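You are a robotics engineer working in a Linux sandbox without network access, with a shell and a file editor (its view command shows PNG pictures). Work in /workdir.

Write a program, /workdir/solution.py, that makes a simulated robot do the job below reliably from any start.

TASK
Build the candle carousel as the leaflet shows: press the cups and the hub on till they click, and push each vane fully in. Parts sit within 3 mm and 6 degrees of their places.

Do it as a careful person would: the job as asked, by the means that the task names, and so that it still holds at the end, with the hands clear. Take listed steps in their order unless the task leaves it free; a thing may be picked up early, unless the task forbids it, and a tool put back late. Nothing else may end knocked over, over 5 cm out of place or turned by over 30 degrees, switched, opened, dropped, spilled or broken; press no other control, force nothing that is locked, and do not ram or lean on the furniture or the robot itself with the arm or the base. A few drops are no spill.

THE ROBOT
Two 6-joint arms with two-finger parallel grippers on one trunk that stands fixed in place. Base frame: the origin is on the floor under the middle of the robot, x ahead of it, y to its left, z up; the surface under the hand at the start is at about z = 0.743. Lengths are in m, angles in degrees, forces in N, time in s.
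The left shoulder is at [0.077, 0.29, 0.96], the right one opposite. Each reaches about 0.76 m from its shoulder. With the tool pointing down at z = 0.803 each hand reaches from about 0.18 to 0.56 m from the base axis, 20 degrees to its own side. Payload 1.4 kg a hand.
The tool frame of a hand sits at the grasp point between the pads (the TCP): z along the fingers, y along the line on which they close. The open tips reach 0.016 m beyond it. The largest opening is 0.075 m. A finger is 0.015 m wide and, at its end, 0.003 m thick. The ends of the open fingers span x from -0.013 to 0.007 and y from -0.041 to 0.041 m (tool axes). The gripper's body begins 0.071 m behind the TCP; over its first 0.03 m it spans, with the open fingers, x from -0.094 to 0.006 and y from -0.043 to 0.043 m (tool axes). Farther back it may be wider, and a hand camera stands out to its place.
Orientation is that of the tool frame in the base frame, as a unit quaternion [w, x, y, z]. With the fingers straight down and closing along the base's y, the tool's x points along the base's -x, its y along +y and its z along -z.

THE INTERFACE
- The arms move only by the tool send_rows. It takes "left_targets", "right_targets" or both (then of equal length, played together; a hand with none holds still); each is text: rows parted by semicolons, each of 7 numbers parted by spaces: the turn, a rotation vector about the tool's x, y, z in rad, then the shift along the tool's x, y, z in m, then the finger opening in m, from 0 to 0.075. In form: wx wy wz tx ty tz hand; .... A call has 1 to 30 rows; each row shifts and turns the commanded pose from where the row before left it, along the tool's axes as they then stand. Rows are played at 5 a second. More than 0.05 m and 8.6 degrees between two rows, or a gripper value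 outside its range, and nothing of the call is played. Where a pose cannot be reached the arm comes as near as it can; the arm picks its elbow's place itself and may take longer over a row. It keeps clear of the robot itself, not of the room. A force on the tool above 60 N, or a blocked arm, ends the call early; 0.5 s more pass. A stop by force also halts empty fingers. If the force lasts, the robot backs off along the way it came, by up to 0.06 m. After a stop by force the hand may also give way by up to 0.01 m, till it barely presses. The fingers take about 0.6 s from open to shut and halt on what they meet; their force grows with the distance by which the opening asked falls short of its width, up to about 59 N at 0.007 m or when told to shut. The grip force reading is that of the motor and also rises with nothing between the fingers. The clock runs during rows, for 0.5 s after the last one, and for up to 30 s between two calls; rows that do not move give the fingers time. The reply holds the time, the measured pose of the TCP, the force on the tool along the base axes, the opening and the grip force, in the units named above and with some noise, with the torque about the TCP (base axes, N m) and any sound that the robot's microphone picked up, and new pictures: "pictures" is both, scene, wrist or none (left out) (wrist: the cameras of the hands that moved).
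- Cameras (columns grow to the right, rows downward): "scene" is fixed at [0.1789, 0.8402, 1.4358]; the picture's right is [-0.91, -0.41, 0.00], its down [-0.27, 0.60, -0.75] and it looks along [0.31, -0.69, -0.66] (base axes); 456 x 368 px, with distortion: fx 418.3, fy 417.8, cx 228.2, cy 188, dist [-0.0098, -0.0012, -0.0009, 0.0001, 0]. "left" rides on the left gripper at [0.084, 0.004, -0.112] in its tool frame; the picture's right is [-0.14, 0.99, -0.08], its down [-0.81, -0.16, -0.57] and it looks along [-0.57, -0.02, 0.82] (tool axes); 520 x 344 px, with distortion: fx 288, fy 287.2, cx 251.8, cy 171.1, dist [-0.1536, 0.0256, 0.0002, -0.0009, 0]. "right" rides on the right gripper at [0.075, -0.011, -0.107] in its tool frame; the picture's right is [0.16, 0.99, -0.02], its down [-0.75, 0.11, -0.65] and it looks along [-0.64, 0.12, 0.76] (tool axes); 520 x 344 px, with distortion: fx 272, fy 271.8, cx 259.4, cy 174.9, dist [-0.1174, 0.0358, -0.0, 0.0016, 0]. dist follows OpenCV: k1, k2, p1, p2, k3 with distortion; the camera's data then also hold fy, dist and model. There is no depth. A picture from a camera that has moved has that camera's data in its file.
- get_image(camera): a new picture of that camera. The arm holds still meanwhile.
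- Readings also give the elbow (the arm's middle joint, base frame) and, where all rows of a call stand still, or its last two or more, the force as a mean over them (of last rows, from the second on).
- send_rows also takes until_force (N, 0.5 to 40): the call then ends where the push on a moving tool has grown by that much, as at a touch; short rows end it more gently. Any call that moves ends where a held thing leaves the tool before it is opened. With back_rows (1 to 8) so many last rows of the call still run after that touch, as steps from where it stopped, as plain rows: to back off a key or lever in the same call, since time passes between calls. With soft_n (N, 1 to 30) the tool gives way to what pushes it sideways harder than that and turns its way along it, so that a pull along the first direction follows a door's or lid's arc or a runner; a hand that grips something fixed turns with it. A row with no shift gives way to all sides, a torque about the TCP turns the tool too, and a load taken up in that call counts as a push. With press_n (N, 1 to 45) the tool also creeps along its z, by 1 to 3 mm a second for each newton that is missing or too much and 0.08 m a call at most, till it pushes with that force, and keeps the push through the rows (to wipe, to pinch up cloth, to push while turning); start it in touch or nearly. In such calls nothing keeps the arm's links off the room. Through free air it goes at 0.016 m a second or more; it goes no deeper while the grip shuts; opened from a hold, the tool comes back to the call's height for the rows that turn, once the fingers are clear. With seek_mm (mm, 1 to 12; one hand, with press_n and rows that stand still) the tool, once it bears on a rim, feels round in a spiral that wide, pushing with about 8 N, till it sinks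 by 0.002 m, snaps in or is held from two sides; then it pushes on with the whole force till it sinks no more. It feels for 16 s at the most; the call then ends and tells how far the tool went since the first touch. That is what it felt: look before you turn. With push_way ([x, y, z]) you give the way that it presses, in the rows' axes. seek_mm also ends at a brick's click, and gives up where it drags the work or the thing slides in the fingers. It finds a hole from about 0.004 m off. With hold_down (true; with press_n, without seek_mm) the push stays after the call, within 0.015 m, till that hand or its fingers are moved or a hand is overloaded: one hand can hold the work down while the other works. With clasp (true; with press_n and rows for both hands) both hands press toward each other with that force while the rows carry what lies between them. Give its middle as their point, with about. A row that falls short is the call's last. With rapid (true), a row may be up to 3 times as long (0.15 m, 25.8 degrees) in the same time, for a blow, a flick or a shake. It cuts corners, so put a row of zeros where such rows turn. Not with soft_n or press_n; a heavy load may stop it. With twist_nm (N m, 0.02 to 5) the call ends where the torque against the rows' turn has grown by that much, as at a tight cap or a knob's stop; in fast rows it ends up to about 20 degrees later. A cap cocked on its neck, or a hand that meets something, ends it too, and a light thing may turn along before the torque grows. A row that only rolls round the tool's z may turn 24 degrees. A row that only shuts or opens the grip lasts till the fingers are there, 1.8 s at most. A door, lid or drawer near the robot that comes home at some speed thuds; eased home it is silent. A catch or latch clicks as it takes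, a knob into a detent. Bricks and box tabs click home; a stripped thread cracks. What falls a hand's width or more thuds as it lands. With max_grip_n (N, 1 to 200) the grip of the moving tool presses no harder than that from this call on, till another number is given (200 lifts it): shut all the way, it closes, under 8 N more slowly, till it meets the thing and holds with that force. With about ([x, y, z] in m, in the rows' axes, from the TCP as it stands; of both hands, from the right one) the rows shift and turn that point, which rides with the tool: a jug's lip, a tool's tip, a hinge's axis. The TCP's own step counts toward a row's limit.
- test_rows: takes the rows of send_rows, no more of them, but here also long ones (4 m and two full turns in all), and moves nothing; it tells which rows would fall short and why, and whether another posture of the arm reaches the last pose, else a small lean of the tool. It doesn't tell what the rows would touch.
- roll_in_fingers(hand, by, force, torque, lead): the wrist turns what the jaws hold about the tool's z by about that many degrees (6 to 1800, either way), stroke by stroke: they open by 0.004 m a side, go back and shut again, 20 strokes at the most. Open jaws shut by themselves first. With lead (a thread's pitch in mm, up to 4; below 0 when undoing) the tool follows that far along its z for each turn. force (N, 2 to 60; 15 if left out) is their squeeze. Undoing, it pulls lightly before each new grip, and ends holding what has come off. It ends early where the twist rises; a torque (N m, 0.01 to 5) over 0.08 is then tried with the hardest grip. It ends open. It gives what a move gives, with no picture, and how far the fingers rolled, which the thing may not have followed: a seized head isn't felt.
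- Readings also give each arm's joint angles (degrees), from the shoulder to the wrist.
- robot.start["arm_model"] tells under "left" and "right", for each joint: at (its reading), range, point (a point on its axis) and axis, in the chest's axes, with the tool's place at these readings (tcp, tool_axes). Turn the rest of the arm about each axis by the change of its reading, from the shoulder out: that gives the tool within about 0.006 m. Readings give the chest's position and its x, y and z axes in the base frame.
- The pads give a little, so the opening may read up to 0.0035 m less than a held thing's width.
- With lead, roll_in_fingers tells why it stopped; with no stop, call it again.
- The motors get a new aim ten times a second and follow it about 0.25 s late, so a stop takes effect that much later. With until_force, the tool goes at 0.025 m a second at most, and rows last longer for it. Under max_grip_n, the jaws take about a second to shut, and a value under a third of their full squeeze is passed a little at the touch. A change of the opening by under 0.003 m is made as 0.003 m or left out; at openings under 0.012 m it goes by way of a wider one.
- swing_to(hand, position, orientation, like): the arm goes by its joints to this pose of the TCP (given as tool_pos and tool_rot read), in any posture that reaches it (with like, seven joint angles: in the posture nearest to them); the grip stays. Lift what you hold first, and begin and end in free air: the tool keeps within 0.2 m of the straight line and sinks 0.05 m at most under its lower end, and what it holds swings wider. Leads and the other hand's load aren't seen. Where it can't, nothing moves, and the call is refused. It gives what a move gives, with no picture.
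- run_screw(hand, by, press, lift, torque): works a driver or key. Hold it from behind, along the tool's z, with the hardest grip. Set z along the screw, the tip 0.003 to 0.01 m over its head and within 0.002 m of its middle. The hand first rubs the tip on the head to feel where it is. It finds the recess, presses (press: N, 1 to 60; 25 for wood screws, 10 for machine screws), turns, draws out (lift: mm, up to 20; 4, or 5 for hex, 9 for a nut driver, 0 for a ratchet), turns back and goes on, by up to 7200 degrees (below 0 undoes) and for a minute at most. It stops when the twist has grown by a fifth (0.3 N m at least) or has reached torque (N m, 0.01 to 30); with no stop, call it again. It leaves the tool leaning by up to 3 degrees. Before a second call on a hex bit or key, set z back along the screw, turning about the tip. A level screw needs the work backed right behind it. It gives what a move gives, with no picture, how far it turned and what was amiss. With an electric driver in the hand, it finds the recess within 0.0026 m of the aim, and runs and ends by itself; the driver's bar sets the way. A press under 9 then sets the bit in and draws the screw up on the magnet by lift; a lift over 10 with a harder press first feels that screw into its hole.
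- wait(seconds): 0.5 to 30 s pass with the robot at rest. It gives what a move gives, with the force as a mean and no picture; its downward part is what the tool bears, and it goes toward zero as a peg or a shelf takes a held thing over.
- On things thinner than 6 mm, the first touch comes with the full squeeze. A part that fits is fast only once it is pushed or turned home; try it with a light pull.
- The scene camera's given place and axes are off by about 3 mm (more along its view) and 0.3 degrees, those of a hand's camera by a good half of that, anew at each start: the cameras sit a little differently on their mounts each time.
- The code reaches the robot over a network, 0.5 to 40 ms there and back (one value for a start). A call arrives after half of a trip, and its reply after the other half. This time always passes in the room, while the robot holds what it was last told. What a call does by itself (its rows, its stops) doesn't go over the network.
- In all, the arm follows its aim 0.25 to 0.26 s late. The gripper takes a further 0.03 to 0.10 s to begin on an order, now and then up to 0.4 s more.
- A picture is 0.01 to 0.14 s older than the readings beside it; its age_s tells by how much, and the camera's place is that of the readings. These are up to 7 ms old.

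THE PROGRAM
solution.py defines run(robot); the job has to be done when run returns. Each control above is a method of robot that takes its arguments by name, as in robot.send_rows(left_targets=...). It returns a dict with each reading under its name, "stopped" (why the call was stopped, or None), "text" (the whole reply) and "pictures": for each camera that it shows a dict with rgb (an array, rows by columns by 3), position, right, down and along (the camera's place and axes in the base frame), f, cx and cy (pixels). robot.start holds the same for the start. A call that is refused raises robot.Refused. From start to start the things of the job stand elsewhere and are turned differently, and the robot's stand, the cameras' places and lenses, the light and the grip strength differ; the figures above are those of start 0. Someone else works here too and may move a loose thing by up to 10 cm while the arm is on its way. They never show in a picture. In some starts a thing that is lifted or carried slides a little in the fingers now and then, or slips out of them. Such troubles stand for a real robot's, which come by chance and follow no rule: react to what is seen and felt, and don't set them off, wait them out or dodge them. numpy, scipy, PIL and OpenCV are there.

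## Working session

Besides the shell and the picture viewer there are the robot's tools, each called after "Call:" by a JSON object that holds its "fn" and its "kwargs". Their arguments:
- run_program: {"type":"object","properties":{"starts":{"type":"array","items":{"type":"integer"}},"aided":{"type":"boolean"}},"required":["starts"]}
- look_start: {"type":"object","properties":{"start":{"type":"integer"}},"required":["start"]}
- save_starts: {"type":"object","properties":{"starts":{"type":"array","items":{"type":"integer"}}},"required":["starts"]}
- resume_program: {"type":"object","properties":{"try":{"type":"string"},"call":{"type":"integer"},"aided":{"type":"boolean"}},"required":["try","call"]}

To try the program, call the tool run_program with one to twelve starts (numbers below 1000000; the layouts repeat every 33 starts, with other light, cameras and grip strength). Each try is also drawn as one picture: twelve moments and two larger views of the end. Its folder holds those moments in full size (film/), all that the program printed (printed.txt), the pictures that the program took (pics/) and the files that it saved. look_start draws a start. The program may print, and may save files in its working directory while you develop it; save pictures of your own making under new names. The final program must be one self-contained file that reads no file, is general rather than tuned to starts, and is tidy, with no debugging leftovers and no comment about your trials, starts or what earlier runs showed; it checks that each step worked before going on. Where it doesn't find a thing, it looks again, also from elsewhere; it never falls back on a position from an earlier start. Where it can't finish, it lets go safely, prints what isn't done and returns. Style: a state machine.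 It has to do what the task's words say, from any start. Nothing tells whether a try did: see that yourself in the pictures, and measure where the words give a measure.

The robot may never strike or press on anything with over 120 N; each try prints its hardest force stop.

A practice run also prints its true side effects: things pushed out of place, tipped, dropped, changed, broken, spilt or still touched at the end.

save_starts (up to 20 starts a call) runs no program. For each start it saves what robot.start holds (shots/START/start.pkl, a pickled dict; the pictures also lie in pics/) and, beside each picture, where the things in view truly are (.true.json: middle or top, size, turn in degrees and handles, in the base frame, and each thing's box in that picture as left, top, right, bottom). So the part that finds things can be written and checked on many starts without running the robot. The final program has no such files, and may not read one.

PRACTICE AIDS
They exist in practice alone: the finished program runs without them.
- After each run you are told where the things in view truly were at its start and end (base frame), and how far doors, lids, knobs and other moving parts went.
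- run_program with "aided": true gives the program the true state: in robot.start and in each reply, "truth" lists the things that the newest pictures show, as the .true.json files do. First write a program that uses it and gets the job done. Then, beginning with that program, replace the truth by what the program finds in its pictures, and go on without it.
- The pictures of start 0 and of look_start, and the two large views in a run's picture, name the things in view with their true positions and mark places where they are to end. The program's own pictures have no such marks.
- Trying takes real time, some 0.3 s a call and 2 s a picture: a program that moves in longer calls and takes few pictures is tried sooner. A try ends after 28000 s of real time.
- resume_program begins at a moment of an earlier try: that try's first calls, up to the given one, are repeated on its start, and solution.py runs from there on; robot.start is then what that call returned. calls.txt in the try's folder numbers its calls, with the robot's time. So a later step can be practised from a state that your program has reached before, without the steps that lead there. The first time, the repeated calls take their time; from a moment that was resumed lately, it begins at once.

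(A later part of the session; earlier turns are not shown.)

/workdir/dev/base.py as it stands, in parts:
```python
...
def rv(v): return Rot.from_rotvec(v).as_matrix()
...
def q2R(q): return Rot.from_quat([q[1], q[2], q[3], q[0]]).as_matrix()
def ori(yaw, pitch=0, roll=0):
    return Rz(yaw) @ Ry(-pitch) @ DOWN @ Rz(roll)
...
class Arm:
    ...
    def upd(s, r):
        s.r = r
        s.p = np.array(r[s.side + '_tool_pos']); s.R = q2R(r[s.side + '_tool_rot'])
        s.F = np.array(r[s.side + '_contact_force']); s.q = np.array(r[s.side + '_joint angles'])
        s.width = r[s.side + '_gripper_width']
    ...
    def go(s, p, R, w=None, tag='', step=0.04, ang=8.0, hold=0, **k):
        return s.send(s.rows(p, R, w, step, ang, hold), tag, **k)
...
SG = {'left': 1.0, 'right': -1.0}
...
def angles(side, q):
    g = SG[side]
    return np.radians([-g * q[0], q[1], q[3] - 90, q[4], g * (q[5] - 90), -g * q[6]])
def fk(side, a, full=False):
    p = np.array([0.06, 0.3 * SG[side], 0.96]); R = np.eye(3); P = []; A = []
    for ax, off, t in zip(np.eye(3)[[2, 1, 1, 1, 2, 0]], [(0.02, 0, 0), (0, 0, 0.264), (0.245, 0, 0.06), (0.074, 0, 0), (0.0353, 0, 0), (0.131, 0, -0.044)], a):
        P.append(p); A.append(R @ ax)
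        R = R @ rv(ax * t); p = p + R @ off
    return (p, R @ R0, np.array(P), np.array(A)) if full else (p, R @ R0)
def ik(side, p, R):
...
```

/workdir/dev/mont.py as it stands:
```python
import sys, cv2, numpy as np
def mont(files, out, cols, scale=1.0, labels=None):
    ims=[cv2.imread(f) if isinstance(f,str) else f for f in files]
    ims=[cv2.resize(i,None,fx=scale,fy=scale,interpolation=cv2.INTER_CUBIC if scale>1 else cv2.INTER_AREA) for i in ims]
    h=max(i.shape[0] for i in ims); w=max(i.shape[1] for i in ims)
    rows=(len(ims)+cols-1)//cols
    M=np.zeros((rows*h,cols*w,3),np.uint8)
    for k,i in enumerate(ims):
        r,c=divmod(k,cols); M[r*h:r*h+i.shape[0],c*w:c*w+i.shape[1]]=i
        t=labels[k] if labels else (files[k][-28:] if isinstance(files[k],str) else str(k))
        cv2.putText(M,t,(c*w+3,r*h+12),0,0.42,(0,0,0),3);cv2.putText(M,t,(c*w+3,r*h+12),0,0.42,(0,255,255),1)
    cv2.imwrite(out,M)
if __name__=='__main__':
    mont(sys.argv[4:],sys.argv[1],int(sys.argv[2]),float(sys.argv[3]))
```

View /workdir/tmp/b.png

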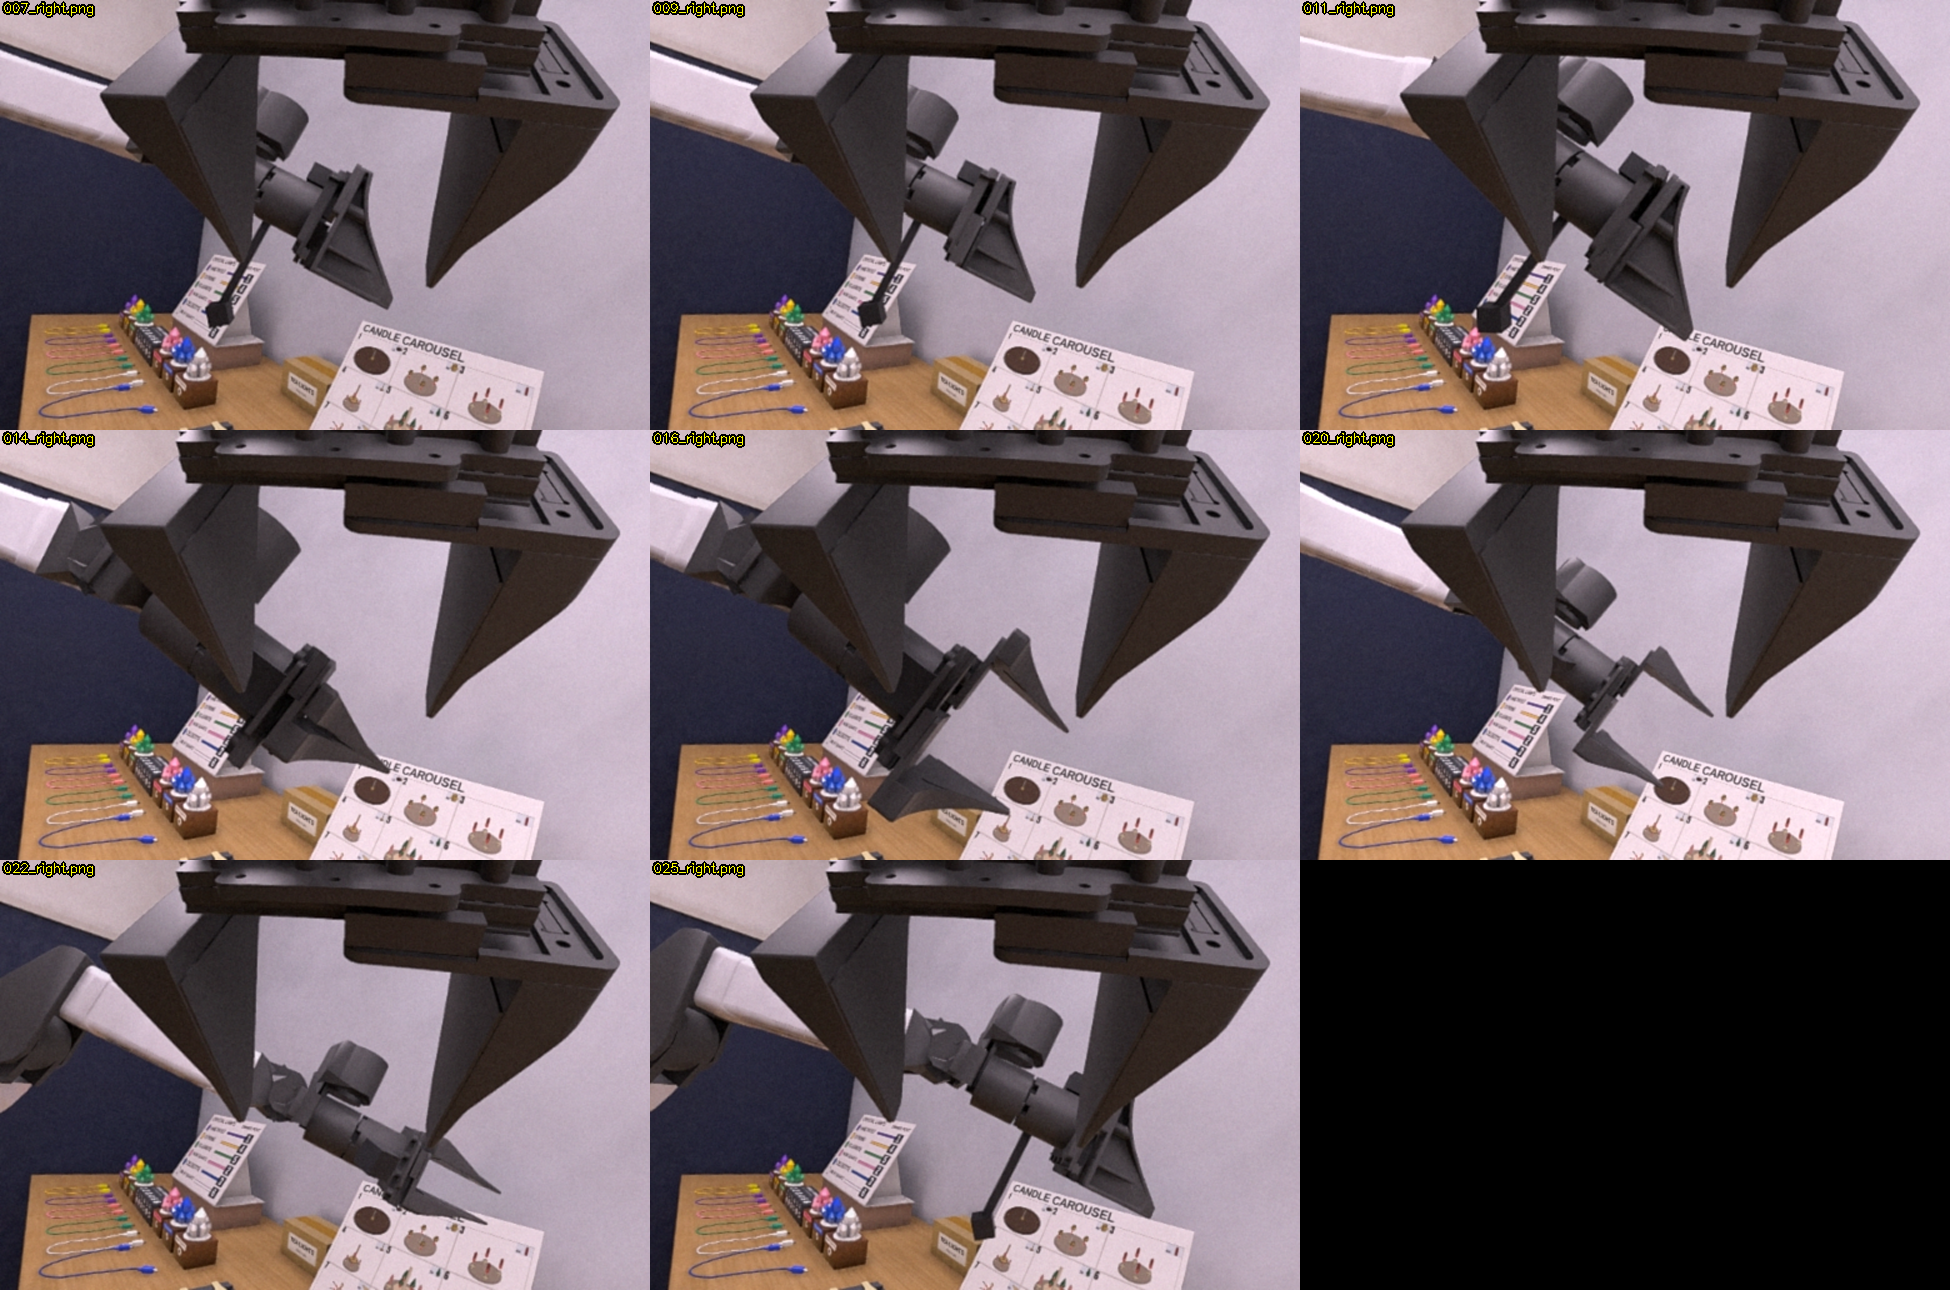

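```bash
cd /workdir && cat > dev/vw.py <<'E'
from base import *
class View:
    def __init__(s, r, side):
        c = r['pictures'][side]; s.side = side
        s.rgb = c['rgb']; s.pos = np.array(c['position'], float)
        U, _, Vt = np.linalg.svd(np.array([c['right'], c['down'], c['along']], float).T); s.R = U @ Vt
        s.f = np.array([c['f'], c.get('fy', c['f'])]); s.c = np.array([c['cx'], c['cy']]); s.dist = np.array(c['dist'], float)
    def pix(s, X):
        x = X[..., :2] / np.maximum(X[..., 2:], 1e-3); r2 = np.minimum((x * x).sum(-1, keepdims=True), 3.0); k1, k2, p1, p2, _ = s.dist
        xy = x[..., :1] * x[..., 1:]
        return (x * (1 + k1 * r2 + k2 * r2 * r2) + 2 * xy * [p1, p2] + (r2 + 2 * x * x) * [p2, p1]) * s.f + s.c
    def proj(s, P): return s.pix((np.asarray(P) - s.pos) @ s.R)
    def norm(s, uv):
        K = np.array([[s.f[0], 0, s.c[0]], [0, s.f[1], s.c[1]], [0, 0, 1]])
        x = cv2.undistortPointsIter(np.asarray(uv, float).reshape(-1, 1, 2), K, s.dist, None, None, (3, 30, 1e-6)).reshape(-1, 2)
        return np.c_[x, np.ones(len(x))]
    def hit(s, uv, z):
        d = s.norm(uv) @ s.R.T
        return s.pos + d * ((z - s.pos[2]) / d[:, 2:])
    def ortho(s, z, x0, x1, y0, y1, res):
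        X, Y = np.meshgrid(np.arange(x1, x0, -res), np.arange(y1, y0, -res), indexing='ij')
        P = np.stack([X, Y, np.full_like(X, z)], -1); uv = s.proj(P).astype(np.float32)
        return cv2.remap(s.rgb, uv[..., 0], uv[..., 1], cv2.INTER_LINEAR), uv
def views(run, tags=('cal',)):
    V = []
    for tag, side, cp, cR, r in pickle.load(open(f'/workdir/runs/{run}/log.pkl', 'rb')):
        if tag in tags and r['pictures']:
            v = View(r, side); v.a = angles(side, r[side + '_joint angles']); v.tp = np.array(r[side + '_tool_pos']); v.tR = q2R(r[side + '_tool_rot']); v.w = r[side + '_gripper_width']; v.truth = r.get('truth'); v.cmd = (cp, cR); v.r = r
            V.append(v)
    return V
E
cat > dev/t1.py <<'E'
from vw import *
from mont import mont
ims=[]
for run in ('007_start4','007_start7'):
  V=views(run)
  for v in V[2::10]:
    im=v.rgb[...,::-1].copy()
    for t in v.truth:
        u=v.proj(t['centre']); cv2.drawMarker(im,tuple(int(x) for x in u),(255,255,0),0,8)
    ims.append(im[::-1,::-1].copy())
mont(ims,'../tmp/a.png',4,0.96)
E
cd dev; python3 t1.py
```

```text
(no output)
```

View /workdir/tmp/a.png

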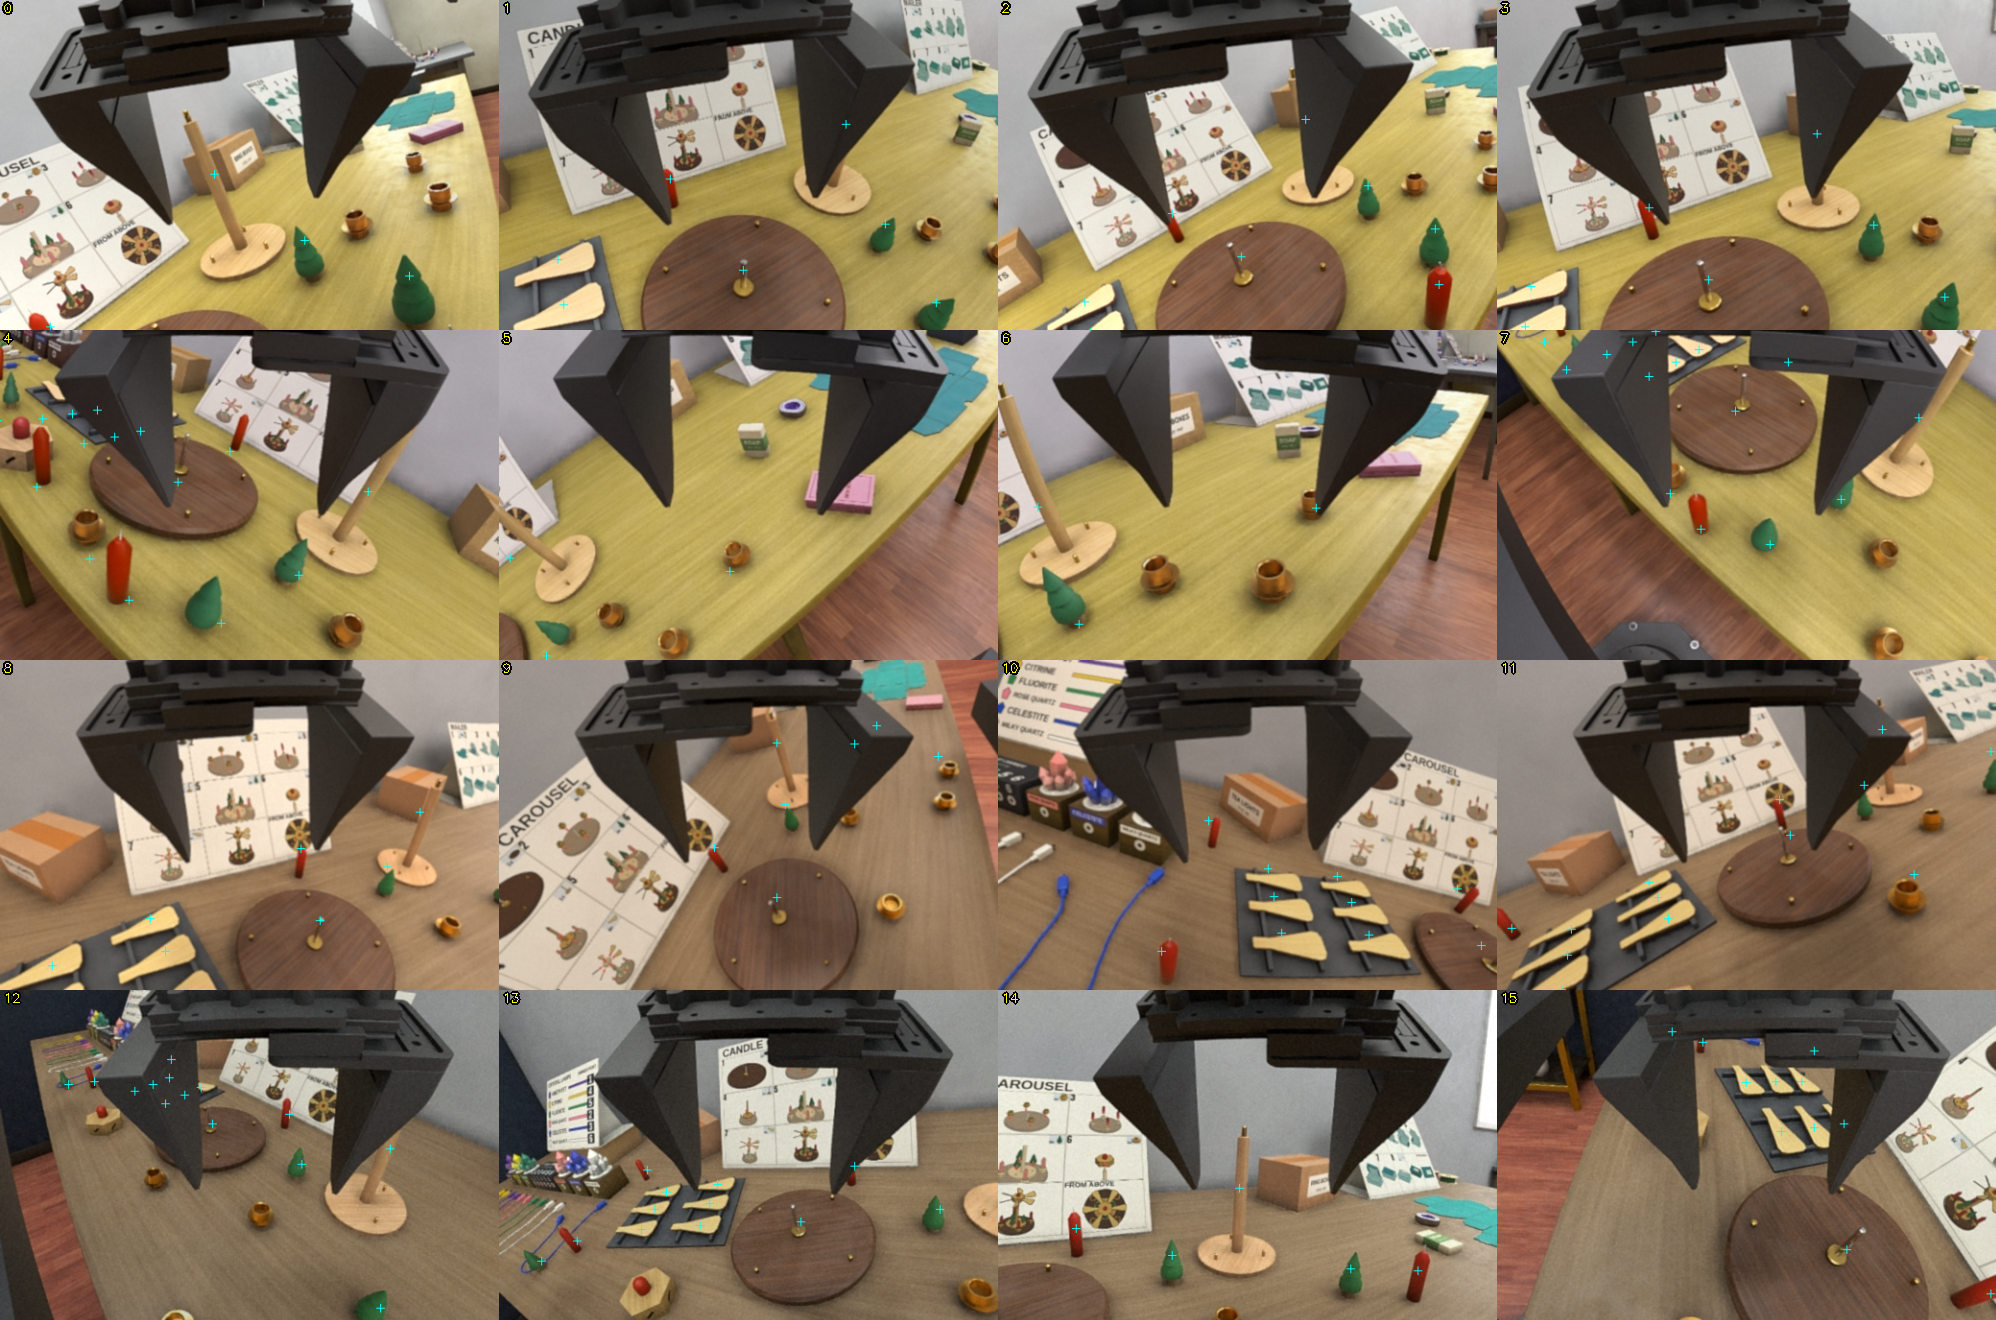

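```bash
cd /workdir/dev && cat >> vw.py <<'E'
FING = np.array([[0.007, 0, 0.016], [0.007, 0.003, 0.016], [-0.002, 0, 0.016], [-0.05, 0.002, -0.045], [-0.094, 0.003, -0.065], [0.003, 0.002, -0.07], [0.004, 0.03, -0.071], [0.004, 0.028, -0.055], [-0.094, 0.03, -0.07]])
BODY = np.array([[x, y, z] for x in (-0.094, 0.006) for y in (-0.05, 0.05) for z in (-0.066, -0.14)])
def hand_mask(v, grow=5):
    m = np.zeros(v.rgb.shape[:2], np.uint8)
    for P in ((FING + [0, v.w / 2, 0]), (FING + [0, v.w / 2, 0]) * [1, -1, 1], BODY):
        P = (P[:, None] + P[None]).reshape(-1, 3) / 2
        cv2.fillConvexPoly(m, cv2.convexHull(v.proj(P @ v.tR.T + v.tp).astype(np.int32)), 1)
    return cv2.dilate(m, cv2.getStructuringElement(2, (2 * grow + 1,) * 2))
E
cat > ba0.py <<'E'
from vw import *
import sys, itertools
run=sys.argv[1]
V=views(run)
sift=cv2.SIFT_create(nfeatures=700,contrastThreshold=0.02,enable_precise_upscale=True)
t0=time.time()
for v in V:
    g=cv2.cvtColor(v.rgb,cv2.COLOR_RGB2GRAY); m=hand_mask(v,10)
    k,d=sift.detectAndCompute(g,255*(1-m))
    v.uv=np.array([x.pt for x in k]); v.sz=np.array([x.size for x in k]); d=np.sqrt(d/d.sum(1,keepdims=True)); v.d=d; v.n=v.norm(v.uv)
print(time.time()-t0,[len(v.uv) for v in V])
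M={}
for i,j in itertools.combinations(range(len(V)),2):
    a,b=V[i],V[j]; S=a.d@b.d.T
    m=S.argmax(1); D=np.sqrt(np.maximum(2-2*np.sort(S,1)[:,-2:],0))
    ok=(S.argmax(0)[m]==np.arange(len(m)))&(D[:,1]<0.8*D[:,0])
    ia=np.where(ok)[0]; ib=m[ok]
    ra=a.n[ia]@a.R.T; rb=b.n[ib]@b.R.T; ra/=np.linalg.norm(ra,axis=1)[:,None]; rb/=np.linalg.norm(rb,axis=1)[:,None]
    ds=np.geomspace(0.12,3,60); P=a.pos-b.pos+ra[:,None]*ds[:,None]; P/=np.linalg.norm(P,axis=2)[...,None]
    ok=(P*rb[:,None]).sum(2).max(1)>np.cos(np.radians(9)) if len(ia) else []
    ia,ib=ia[ok],ib[ok]
    if len(ia)<10: continue
    E,inl=cv2.findEssentialMat(a.n[ia,:2].copy(),b.n[ib,:2].copy(),np.eye(3),cv2.RANSAC,0.99,0.004)
    if inl is None or inl.sum()<9: continue
    inl=inl.ravel()>0; M[i,j]=(ia[inl],ib[inl])
print(time.time()-t0,len(M),sum(len(m[0]) for m in M.values()))
par={}
def find(x):
    while par.setdefault(x,x)!=x: par[x]=par[par[x]]; x=par[x]
    return x
for (i,j),(ia,ib) in M.items():
    for x,y in zip(ia,ib): par[find((i,)+tuple(V[i].uv[x])+(V[i].sz[x],))]=find((j,)+tuple(V[j].uv[y])+(V[j].sz[y],))
T={}
for x in list(par): T.setdefault(find(x),[]).append(x)
T=[t for t in T.values() if len(t)>=3 and len({x[0] for x in t})==len(t)]
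print(len(T),np.bincount([x[0] for t in T for x in t]))
pickle.dump(T,open(f'../tmp/tr_{run}.pkl','wb'))
E
for r in 007_start0 007_start4 007_start7; do python3 ba0.py $r; done
cat > t1.py <<'E'
from vw import *
from mont import mont
ims=[]
for run in ('007_start4','007_start7'):
  V=views(run)
  for v in [V[2],V[45],V[50]]:
    im=v.rgb[...,::-1].copy()
    cv2.drawContours(im,cv2.findContours(hand_mask(v,0),0,1)[0],-1,(255,255,0))
    ims.append(im[::-1,::-1].copy())
mont(ims,'../tmp/a.png',3,1)
E
python3 t1.py
```

```text
3.3111507892608643 [328, 561, 452, 617, 506, 517, 387, 522, 392, 531, 464, 588, 465, 455, 448, 553, 538, 579, 488, 560, 525, 578, 488, 549, 415, 507, 475, 555, 494, 475, 395, 426, 548, 488, 521, 564, 498, 590, 452, 534, 324, 540, 371, 545, 312, 393, 413, 279, 425, 507, 517, 562, 261, 384, 388, 385, 301, 370, 318, 443, 330, 427, 326, 540, 319, 461, 260, 511, 543, 539, 359, 472, 353, 412, 337, 522, 423, 368, 199, 419]
16.190024614334106 1819 58624
1231 [ 54 126 123 141  93 114  58  89  69 114  84 127  85  56  54  99  87  74 136  93  95 125 106 101  97  90  73 132  79  91  32  59  70  83  75 130  85  53  70 132  70 113  95 133  59  44 125  28  93
  80 157 147   0  54  69  78  68  41  61  74  71  82  37 167  53 101  22 152 152  89  71  70  74  82  51 117  82  40  22 106]
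3.3280763626098633 [353, 543, 511, 570, 432, 488, 437, 555, 470, 541, 514, 583, 451, 486, 468, 440, 451, 401, 489, 463, 473, 517, 456, 529, 318, 479, 512, 568, 476, 555, 379, 563, 488, 459, 429, 509, 556, 470, 419, 502, 401, 548, 423, 528, 275, 480, 285, 421, 369, 428, 378, 413, 355, 575, 325, 596, 442, 382, 386, 323, 439, 495, 457, 491, 320, 456, 456, 518, 318, 369, 495, 410, 350, 489, 414, 439, 490, 438, 408, 514]
15.21968150138855 1654 49396
1256 [ 60  84 130  98  76 119  29 119 101 115  79 122 101  98 105  34 100  30 108  93  76 111 100  61  15  97  62 138 115 124  50  79 123  71  74  62 120  89  48  86  76  79  72 128  44 109  12 113  71
  95  66 121  82 139  64 121 128  62  27  68  91 136  60 130  56  41 100 121  61  42  84 100  34  83 101  89 121  82  50 139]
3.4207255840301514 [321, 552, 483, 572, 479, 511, 528, 545, 477, 508, 500, 446, 512, 535, 529, 519, 470, 598, 499, 471, 469, 503, 591, 560, 428, 513, 458, 536, 455, 500, 425, 516, 481, 535, 528, 542, 416, 587, 519, 561, 440, 457, 265, 456, 344, 438, 324, 527, 392, 453, 415, 444, 502, 456, 382, 518, 304, 483, 468, 504, 409, 437, 535, 519, 460, 457, 327, 447, 443, 535, 393, 542, 380, 484, 403, 469, 362, 492, 331, 473]
19.03063941001892 2709 109958
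1132 [ 38 109  96 120 109  96  67 129 108  94  66  71  89 118  81  81 103  95  59 111  75  90  84 108  82 125  33 105  65 120  95  80  94  95 103  99  69  96  96  90  54  73  44  69  46  92  55  85  70
  90  89  96  96  65  55  76  55  83  82  78  64  60 109  82  65  76  60  70  68  70  60 103  44  85  65  92  69  88  70  85]
```

View /workdir/tmp/a.png

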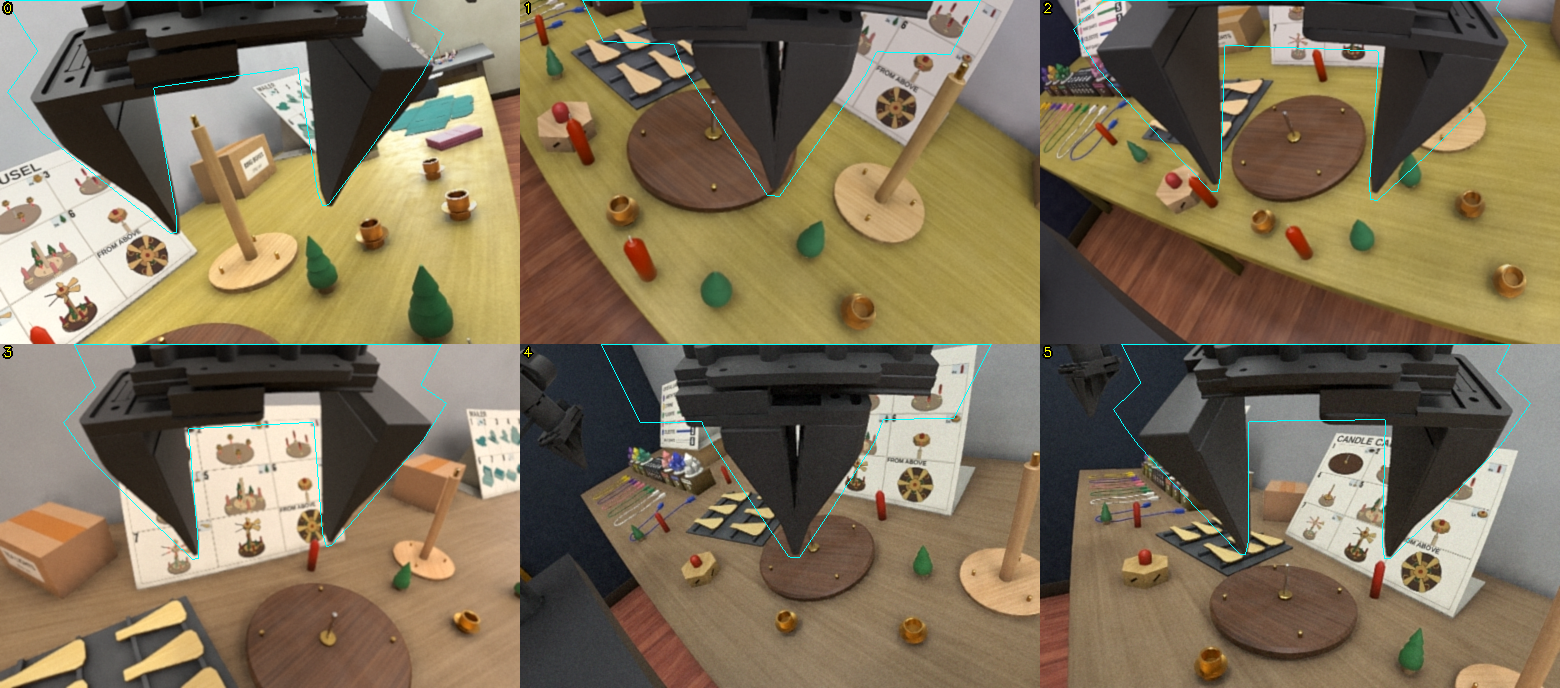

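```bash
cd /workdir/dev && cat > ba1.py <<'E'
from vw import *
import sys, scipy.sparse as sp
def skew(v):
    z=np.zeros(len(v)); return np.stack([z,-v[:,2],v[:,1],v[:,2],z,-v[:,0],-v[:,1],v[:,0],z],1).reshape(-1,3,3)
def grav(side,a):
    p,R,P,A=fk(side,a,True)
    C=[((P[1]+P[2])/2,1.47,1),((P[2]+P[3])/2,0.98,2),(P[3]*0.3+P[4]*0.7+A[4]*0.05,0.47,3),(P[5],0.4,4),(p+R@[-0.04,0,-0.09],0.7,5)]
    return np.array([sum(np.cross(c-P[j],[0,0,-9.81*m])@A[j] for c,m,k in C if k>=j) for j in range(6)])
def jac(v):
    p,R,P,A=fk(v.side,v.a,True)
    return np.r_[np.cross(A,v.pos0-P).T,A.T]
def ba(V,T,B,sig,iters=15,x0=None,X0=None,verbose=False):
    vi=np.array([x[0] for t in T for x in t]); pi=np.array([k for k,t in enumerate(T) for x in t]); uv=np.array([x[1:3] for t in T for x in t]); sz=np.array([x[3] for t in T for x in t])
    n=np.zeros((len(vi),3))
    for i,v in enumerate(V):
        if (vi==i).any(): n[vi==i]=v.norm(uv[vi==i])
    f=np.array([v.f[0] for v in V])[vi]/(0.3+0.05*sz)
    x=np.zeros(B.shape[2]) if x0 is None else x0.copy(); X=X0
    for it in range(iters):
        tw=B@x
        pos=np.array([v.pos0 for v in V])+tw[:,:3]; R=rv(tw[:,3:])@np.array([v.R0 for v in V])
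        if X is None or (X0 is None and it in(3,6)):
            d=np.einsum('nij,nj->ni',R[vi],n); d/=np.linalg.norm(d,axis=1)[:,None]
            Q=np.eye(3)*(1+1e-4)-d[:,:,None]*d[:,None]; H=np.zeros((len(T),3,3)); g=np.zeros((len(T),3)); np.add.at(H,pi,Q); np.add.at(g,pi,np.einsum('nij,nj->ni',Q,pos[vi]+0.5*d)); X=np.linalg.solve(H,g[...,None])[...,0]
        D=X[pi]-pos[vi]; C=np.einsum('nji,nj->ni',R[vi],D); z=np.maximum(C[:,2],0.03)
        r=(C[:,:2]/z[:,None]-n[:,:2])*f[:,None]; e=np.linalg.norm(r,axis=1)
        c=max(1.5,np.median(e)*1.5); w=np.sqrt(1/(1+(e/c)**2))*(C[:,2]>0.03)
        if it>8: w=w*(e<5*c)
        Jc=np.zeros((len(vi),2,3)); Jc[:,0,0]=Jc[:,1,1]=1/z; Jc[:,:,2]=-C[:,:2]/z[:,None]**2
        JX=Jc@R[vi].transpose(0,2,1)*(f*w)[:,None,None]; JT=np.concatenate([-JX,JX@skew(D)],2); r=r*w[:,None]
        rows=np.arange(2*len(vi)).reshape(-1,2,1)
        A1=sp.csr_matrix((JT.ravel(),(np.broadcast_to(rows,JT.shape).ravel(),np.broadcast_to(vi[:,None,None]*6+np.arange(6),JT.shape).ravel())),shape=(2*len(vi),6*len(V)))
        A2=sp.csr_matrix((JX.ravel(),(np.broadcast_to(rows,JX.shape).ravel(),np.broadcast_to(pi[:,None,None]*3+np.arange(3),JX.shape).ravel())),shape=(2*len(vi),3*len(T)))
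        H=np.zeros((len(T),3,3))+np.eye(3)*30; np.add.at(H,pi,JX.transpose(0,2,1)@JX); Hi=sp.block_diag(list(np.linalg.inv(H))).tocsr()
        W=A1.T@A2; g2=A2.T@r.ravel(); S=(A1.T@A1-W@Hi@W.T).toarray(); g=A1.T@r.ravel()-W@(Hi@g2)
        Bf=B.reshape(-1,B.shape[2]); N=Bf.T@S@Bf+np.diag(1/sig**2)
        dx=-np.linalg.solve(N,Bf.T@g+x/sig**2); x+=dx; X=X-(Hi@(g2+W.T@(Bf@dx))).reshape(-1,3)
    return x,X,np.sqrt(np.diag(np.linalg.inv(N))),np.median(e),np.log1p((np.minimum(e,8)/1.5)**2).sum()*2.25,(vi,pi,e)
def blocks(v):
    J=jac(v); g=grav(v.side,v.a); d=np.radians(1)
    b=np.array([0.06,0.3*SG[v.side],0.92]); Bb=np.eye(6); Bb[:3,3:]=-skew((v.pos0-b)[None])[0]
    Bc=np.kron(np.eye(2),v.tR); u=np.array([1e-3]*3+[d]*3)
    return dict(off=(J*d,3),cam=(Bc*u,[2,2,2,.2,.2,.2]),camf=(Bc*u,5),base=(Bb*u,[3,3,3,.5,.5,.5]),comp=(J*g*d,3),lash=(J*np.tanh(g/0.05)*d,1),dirn=(J*v.dirn*d,1),gain=(J*v.a*d,2),sin=(J*np.sin(v.a)*d,2),cos=(J*np.cos(v.a)*d,2),sin2=(J*np.sin(2*v.a)*d,2),cos2=(J*np.cos(2*v.a)*d,2))
def model(V,names,free=None):
    B=[];sig=[]
    for v in V:
        bl=blocks(v); M=np.concatenate([bl[n][0] for n in names],1); B.append(np.c_[M,M*0] if v.side=='left' else np.c_[M*0,M])
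    B=np.array(B); sig=np.tile(np.concatenate([np.ones(6)*bl[n][1] for n in names]),2)
    if free:
        F=np.zeros((len(V),6,6*len(V)))
        for i,v in enumerate(V): F[i,:,6*i:6*i+6]=jac(v)*np.radians(1)
        B=np.concatenate([B,F],2); sig=np.r_[sig,np.full(6*len(V),free)]
    return B,sig
def load(run):
    V=views(run); T=pickle.load(open(f'../tmp/tr_{run}.pkl','rb'))
    for i,v in enumerate(V):
        v.pos0,v.R0=v.pos.copy(),v.R.copy(); v.dirn=np.sign(v.a-V[i-1].a)*(V[i-1].side==v.side)
    return V,T
if __name__=='__main__':
  np.set_printoptions(precision=2)
  for run in sys.argv[1:]:
    V,T=load(run); X=None
    for names in (['off'],['off','cam'],['off','camf'],['off','cam','base'],['off','cam','comp'],['off','cam','lash'],['off','cam','dirn'],['off','cam','gain'],['off','cam','comp','lash','dirn']):
        B,sig=model(V,names); x,X1,sd,me,cost,_=ba(V,T,B,sig)
        print(run,names,'med %.2f cost %.0f'%(me,cost))
        for k,n in enumerate(names):
            if len(names)>4 or k==len(names)-1: print('    ',n,x.reshape(2,-1,6)[0,k],x.reshape(2,-1,6)[1,k])
E
time python3 ba1.py 007_start0 007_start4 007_start7
```

```text
007_start0 ['off'] med 2.01 cost 21018
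     off [ 0.95  0.64  0.52 -0.7  -0.05 -4.57] [ 0.53  0.83  0.02 -2.34  0.15  1.53]
007_start0 ['off', 'cam'] med 1.90 cost 20068
     cam [-0.21  1.14 -3.33  0.23  0.09 -0.2 ] [-0.75 -0.91 -3.69 -0.11  0.13 -0.24]
007_start0 ['off', 'camf'] med 1.88 cost 19975
     camf [  0.24 -13.09  -3.43   0.23   0.09  -6.56] [ -3.13 -24.84  -3.78  -0.11   0.15 -11.84]
007_start0 ['off', 'cam', 'base'] med 1.81 cost 19586
     base [ 8.73  4.92 -2.21 -0.45  2.71 -0.02] [-8.71 -4.88  2.21 -0.38  2.57 -0.02]
007_start0 ['off', 'cam', 'comp'] med 1.60 cost 18496
     comp [ 0.    0.08 -0.02  0.3   0.66  9.88] [ 0.    0.07  0.04  0.2   0.33 17.35]
007_start0 ['off', 'cam', 'lash'] med 1.78 cost 19385
     lash [0.   0.08 0.03 0.23 0.06 0.43] [ 0.    0.12 -0.04  0.22  0.08  1.16]
007_start0 ['off', 'cam', 'dirn'] med 1.23 cost 15857
     dirn [-0.16  0.   -0.   -0.02 -0.03  0.  ] [-0.13 -0.    0.    0.03 -0.03  0.02]
007_start0 ['off', 'cam', 'gain'] med 1.58 cost 18333
     gain [-0.25 -0.01 -0.56 -0.46 -0.3   0.07] [-0.4  -0.11 -0.43 -0.36 -0.25 -0.04]
007_start0 ['off', 'cam', 'comp', 'lash', 'dirn'] med 0.98 cost 14258
     off [ 0.8   0.02  0.11 -0.37  0.06 -4.28] [ 0.59 -0.02 -0.38 -1.96  0.21  1.69]
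     cam [-1.55  1.14 -0.54  0.22 -0.   -0.15] [-0.93  1.05  0.53  0.05 -0.02 -0.02]
     comp [0.   0.05 0.02 0.28 0.42 0.2 ] [ 0.    0.06  0.04  0.29  0.4  -0.03]
     lash [0.   0.   0.01 0.25 0.06 0.08] [ 0.   -0.   -0.04  0.18  0.07  0.09]
     dirn [-0.15 -0.02 -0.01 -0.02 -0.03 -0.02] [-0.14 -0.01  0.   -0.01 -0.03 -0.02]
007_start4 ['off'] med 2.38 cost 23802
     off [-1.99  0.38 -0.56 -2.04 -0.81 -0.05] [-2.85  0.47  0.54  2.52  1.23 -4.26]
007_start4 ['off', 'cam'] med 2.04 cost 21350
     cam [-2.11  1.68 -4.99  0.02 -0.04 -0.05] [ 1.83  0.68 -6.78  0.01  0.14  0.03]
007_start4 ['off', 'camf'] med 2.04 cost 21358
     camf [-2.03  0.49 -5.01  0.02 -0.04 -0.6 ] [ 2.    4.59 -6.81  0.01  0.14  1.83]
007_start4 ['off', 'cam', 'base'] med 1.85 cost 20221
     base [-15.59   2.59   5.96   0.85  -5.51   0.02] [15.47 -2.69 -6.33  0.5  -4.96  0.  ]
007_start4 ['off', 'cam', 'comp'] med 1.69 cost 19494
     comp [ 0.    0.06 -0.02  0.34  0.53 11.22] [0.   0.06 0.08 0.53 1.65 1.95]
007_start4 ['off', 'cam', 'lash'] med 1.80 cost 19985
     lash [ 0.    0.05 -0.02  0.44 -0.02  0.77] [0.   0.06 0.03 0.17 0.17 0.43]
007_start4 ['off', 'cam', 'dirn'] med 1.47 cost 17802
     dirn [-0.12  0.02 -0.02 -0.04 -0.03 -0.04] [-0.17 -0.07 -0.03 -0.02 -0.04 -0.02]
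007_start4 ['off', 'cam', 'gain'] med 1.73 cost 19618
     gain [-0.13  0.04 -0.5  -0.49 -0.2   0.02] [-0.38 -0.58 -0.78 -0.67 -0.82  0.01]
007_start4 ['off', 'cam', 'comp', 'lash', 'dirn'] med 1.09 cost 15782
     off [-1.76 -0.29  0.19 -2.91 -0.8   0.01] [-2.36  0.1  -0.31  2.44  1.26 -4.09]
     cam [-3.22  1.87 -0.81  0.01 -0.1  -0.04] [ 1.05  0.45  1.69  0.    0.05 -0.07]
     comp [0.   0.05 0.02 0.29 0.57 0.18] [0.   0.05 0.1  0.47 0.84 0.24]
     lash [ 0.   -0.03  0.02  0.44  0.02  0.17] [ 0.    0.01 -0.03  0.1   0.1   0.12]
     dirn [-0.11 -0.01  0.    0.   -0.04 -0.03] [-0.16 -0.05 -0.01 -0.   -0.04 -0.03]
007_start7 ['off'] med 1.98 cost 19360
     off [-1.23  0.58 -0.1  -4.   -0.51 -1.63] [-1.21  0.76 -0.67  0.35 -1.07  0.48]
007_start7 ['off', 'cam'] med 1.76 cost 18172
     cam [ 0.06  2.31 -1.06  0.18 -0.    0.09] [-0.61  0.35 -5.81 -0.08  0.07 -0.08]
007_start7 ['off', 'camf'] med 1.76 cost 18155
     camf [-1.09 13.2  -1.04  0.18 -0.    5.17] [-0.86 -6.41 -5.83 -0.08  0.08 -3.17]
007_start7 ['off', 'cam', 'base'] med 1.73 cost 17849
     base [-16.72   1.86   5.26   0.77   5.3    0.05] [16.71 -1.61 -5.26  0.59  4.67  0.06]
007_start7 ['off', 'cam', 'comp'] med 1.55 cost 16841
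     comp [ 0.    0.05 -0.02  0.38  0.87  6.51] [ 0.    0.06 -0.03  0.51  0.44 -2.84]
007_start7 ['off', 'cam', 'lash'] med 1.64 cost 17323
     lash [ 0.    0.06 -0.02  0.24  0.14  0.46] [ 0.    0.11 -0.04  0.26  0.08  0.6 ]
007_start7 ['off', 'cam', 'dirn'] med 1.24 cost 14536
     dirn [-0.14 -0.   -0.02 -0.01 -0.07 -0.02] [-0.14 -0.03 -0.02 -0.04 -0.03 -0.01]
007_start7 ['off', 'cam', 'gain'] med 1.54 cost 16840
     gain [-0.3  -0.24 -0.63 -0.61 -0.51 -0.07] [-0.4  -0.36 -0.72 -0.75 -0.24 -0.02]
007_start7 ['off', 'cam', 'comp', 'lash', 'dirn'] med 0.95 cost 12707
     off [-1.45 -0.22 -0.26 -3.91 -0.5  -1.79] [-1.22  0.07 -0.41 -0.07 -1.17  0.45]
     cam [-1.56  1.15  1.95  0.03 -0.02  0.03] [-0.21  1.34 -2.2   0.01 -0.03 -0.01]
     comp [0.   0.05 0.05 0.29 0.68 0.15] [ 0.    0.05  0.04  0.31  0.31 -0.06]
     lash [ 0.   -0.02 -0.03  0.13  0.07  0.03] [ 0.    0.01 -0.05  0.17  0.05 -0.09]
     dirn [-0.13  0.    0.   -0.01 -0.04 -0.03] [-0.13 -0.02 -0.   -0.   -0.04 -0.01]
real	0m15.778s
user	0m30.455s
sys	0m0.423s
```

```bash
cd /workdir/dev
cat > t1.py <<'E'
from ba1 import *
np.set_printoptions(precision=2)
for run in ('007_start0','007_start4','007_start7'):
    V,T=load(run); names=['off','cam','comp','lash','dirn']
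    B,sig=model(V,names); x,X,*_=ba(V,T,B,sig)
    B,sig=model(V,names,0.1); x,X,sd,me,cost,_=ba(V,T,B,sig,x0=np.r_[x,np.zeros(480)],X0=X)
    print(run,me,cost,x[60:].reshape(-1,6).std(0),np.median(sd[60:].reshape(-1,6),0))
    for k,n in enumerate(names): print('    ',n,x[:60].reshape(2,-1,6)[0,k],x[:60].reshape(2,-1,6)[1,k], sd[:60].reshape(2,-1,6)[1,k])
    for side in SG:
        E=np.array([np.degrees(v.a-ik(side,*v.cmd)[0]) for v in V if v.side==side]); D=np.array([v.dirn for v in V if v.side==side]); G=np.array([grav(side,v.a) for v in V if v.side==side])
        o=[]
        for j in range(6):
            A=np.c_[D[:,j],np.ones(len(D))]; c=np.linalg.lstsq(A,E[:,j],rcond=None)[0]; o.append([*c,(E[:,j]-A@c).std()])
        print(side,np.array(o).T.round(2).tolist())
E
python3 t1.py
cat > e5.py <<'E'
def run(robot):
    L = Arm(robot, 'left')
    def st(tag):
        a = ik('left', L.p, L.cR)[0]; c = ik('left', L.cp, L.cR)[0]
        out.append('%s t=%.1f pos %s err %s jerr %s F %s' % (tag, L.r['time_s'], np.round(1000 * (L.p - P), 1), np.round(1000 * (L.p - L.cp), 1), np.round(np.degrees(angles('left', L.q) - c), 2), L.F))
    out = []
    import io, contextlib
    with contextlib.redirect_stdout(io.StringIO()):
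        for P in (np.array([0.5, 0.3, 0.9]), np.array([0.5, 0.1, 0.87])):
            L.go(P, ori(0, 30)); st('go')
            for t in (0.5, 0.5, 1, 1, 2, 4, 8, 16):
                L.upd(robot.wait(seconds=t)); st('wait')
        for d in ([0.001, 0, 0], [0.001, 0, 0], [-0.001, 0, 0], [-0.001, 0, 0], [0, 0.001, 0], [0, -0.002, 0], [0, 0, 0.002], [0, 0, -0.002]):
            L.go(L.cp + d, L.cR); st(str(d)); L.upd(robot.wait(seconds=2)); st('wait')
        L.go(L.cp + [0, 0, -0.02], L.cR, step=0.002); st('slow')
        L.go(L.cp + [0, 0, -0.02], L.cR, step=0.002, until_force=6); st('slow uf')
        L.upd(robot.wait(seconds=4)); st('wait')
    print('\n'.join(out))
E
cat base.py e5.py > ../solution.py
```

```text
007_start0 0.7947986910665816 12576.7672872427 [0.04 0.04 0.03 0.04 0.04 0.04] [0.05 0.06 0.07 0.08 0.05 0.06]
     off [ 0.82  0.04  0.48 -0.32  0.   -4.32] [ 0.56 -0.18  0.1  -2.01  0.22  1.65] [0.07 0.96 1.1  0.13 0.06 0.2 ]
     cam [-1.25  1.08 -0.31  0.22  0.02 -0.05] [-0.96  0.87 -0.1   0.1  -0.02 -0.  ] [0.28 0.46 0.39 0.05 0.04 0.2 ]
     comp [ 0.    0.04 -0.06  0.4   0.31  0.05] [ 0.    0.07 -0.04  0.35  0.52 -0.04] [3.   0.02 0.11 0.12 0.28 2.97]
     lash [0.   0.   0.05 0.16 0.07 0.09] [ 0.   -0.02  0.01  0.24  0.05 -0.1 ] [1.   0.95 0.95 0.07 0.05 0.26]
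     dirn [-0.14 -0.02 -0.03 -0.03 -0.03 -0.01] [-0.15 -0.05 -0.07 -0.06 -0.03 -0.01] [0.02 0.03 0.03 0.03 0.02 0.02]
left [[-0.21, -0.38, -0.27, -0.21, -0.29, -0.25], [-0.02, 0.08, -0.05, 0.03, 0.24, 0.01], [0.25, 0.21, 0.37, 0.35, 0.17, 0.28]]
right [[-0.11, -0.29, -0.16, -0.13, -0.3, -0.35], [0.09, -0.11, 0.13, -0.15, -0.03, 0.16], [0.18, 0.25, 0.39, 0.31, 0.16, 0.23]]
007_start4 0.7883982373288884 13317.364045873308 [0.05 0.05 0.03 0.04 0.05 0.04] [0.05 0.06 0.07 0.07 0.05 0.06]
     off [-1.95 -0.29 -0.05 -2.68 -0.75  0.03] [-2.52 -0.08  0.09  2.39  1.18 -4.16] [0.06 0.96 1.06 0.11 0.05 0.2 ]
     cam [-2.61  2.25 -1.02  0.04 -0.17 -0.05] [ 2.21  0.61  0.79 -0.02 -0.02 -0.03] [0.22 0.45 0.36 0.04 0.04 0.2 ]
     comp [ 0.    0.05  0.04  0.23  0.37 -0.1 ] [0.   0.04 0.04 0.66 0.73 0.07] [3.   0.01 0.09 0.11 0.35 2.97]
     lash [ 0.   -0.03 -0.01  0.32  0.04 -0.24] [ 0.   -0.01  0.01  0.05  0.09  0.15] [1.   0.95 0.95 0.05 0.06 0.25]
     dirn [-0.12 -0.01 -0.01 -0.02 -0.04 -0.03] [-0.14 -0.01 -0.01  0.02 -0.05 -0.01] [0.02 0.03 0.03 0.03 0.02 0.02]
left [[-0.16, -0.32, -0.21, -0.22, -0.26, -0.25], [0.04, 0.2, -0.32, 0.15, -0.1, 0.04], [0.12, 0.2, 0.27, 0.21, 0.2, 0.21]]
right [[-0.19, -0.34, -0.3, -0.27, -0.21, -0.23], [0.07, -0.15, 0.33, -0.2, -0.11, 0.06], [0.13, 0.22, 0.2, 0.18, 0.16, 0.17]]
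007_start7 0.7306515752628657 10738.044699241587 [0.04 0.03 0.02 0.03 0.05 0.04] [0.05 0.06 0.07 0.08 0.05 0.06]
     off [-1.38 -0.12 -0.32 -3.5  -0.54 -1.68] [-1.14 -0.01  0.27 -0.32 -1.31  0.48] [0.06 0.96 1.1  0.12 0.06 0.2 ]
     cam [-1.11  1.35  1.1   0.01 -0.01 -0.04] [ 0.24  1.25 -2.3  -0.06 -0.05 -0.03] [0.3  0.47 0.37 0.06 0.05 0.2 ]
     comp [0.   0.04 0.   0.28 0.46 0.09] [ 0.    0.05 -0.08  0.41  0.18 -0.01] [3.   0.01 0.11 0.12 0.27 2.97]
     lash [ 0.   -0.01 -0.04  0.08  0.1   0.19] [ 0.   -0.    0.03  0.2   0.03 -0.05] [1.   0.95 0.95 0.08 0.04 0.26]
     dirn [-0.12 -0.02 -0.02 -0.02 -0.03 -0.03] [-0.13 -0.03 -0.03 -0.01 -0.05 -0.02] [0.02 0.03 0.03 0.03 0.02 0.02]
left [[-0.11, -0.39, -0.32, -0.22, -0.25, -0.23], [0.15, 0.02, -0.01, 0.04, -0.06, 0.1], [0.09, 0.2, 0.3, 0.22, 0.13, 0.19]]
right [[-0.17, -0.38, -0.38, -0.35, -0.25, -0.19], [0.06, 0.04, 0.11, -0.09, -0.11, 0.06], [0.12, 0.21, 0.27, 0.25, 0.14, 0.16]]
```

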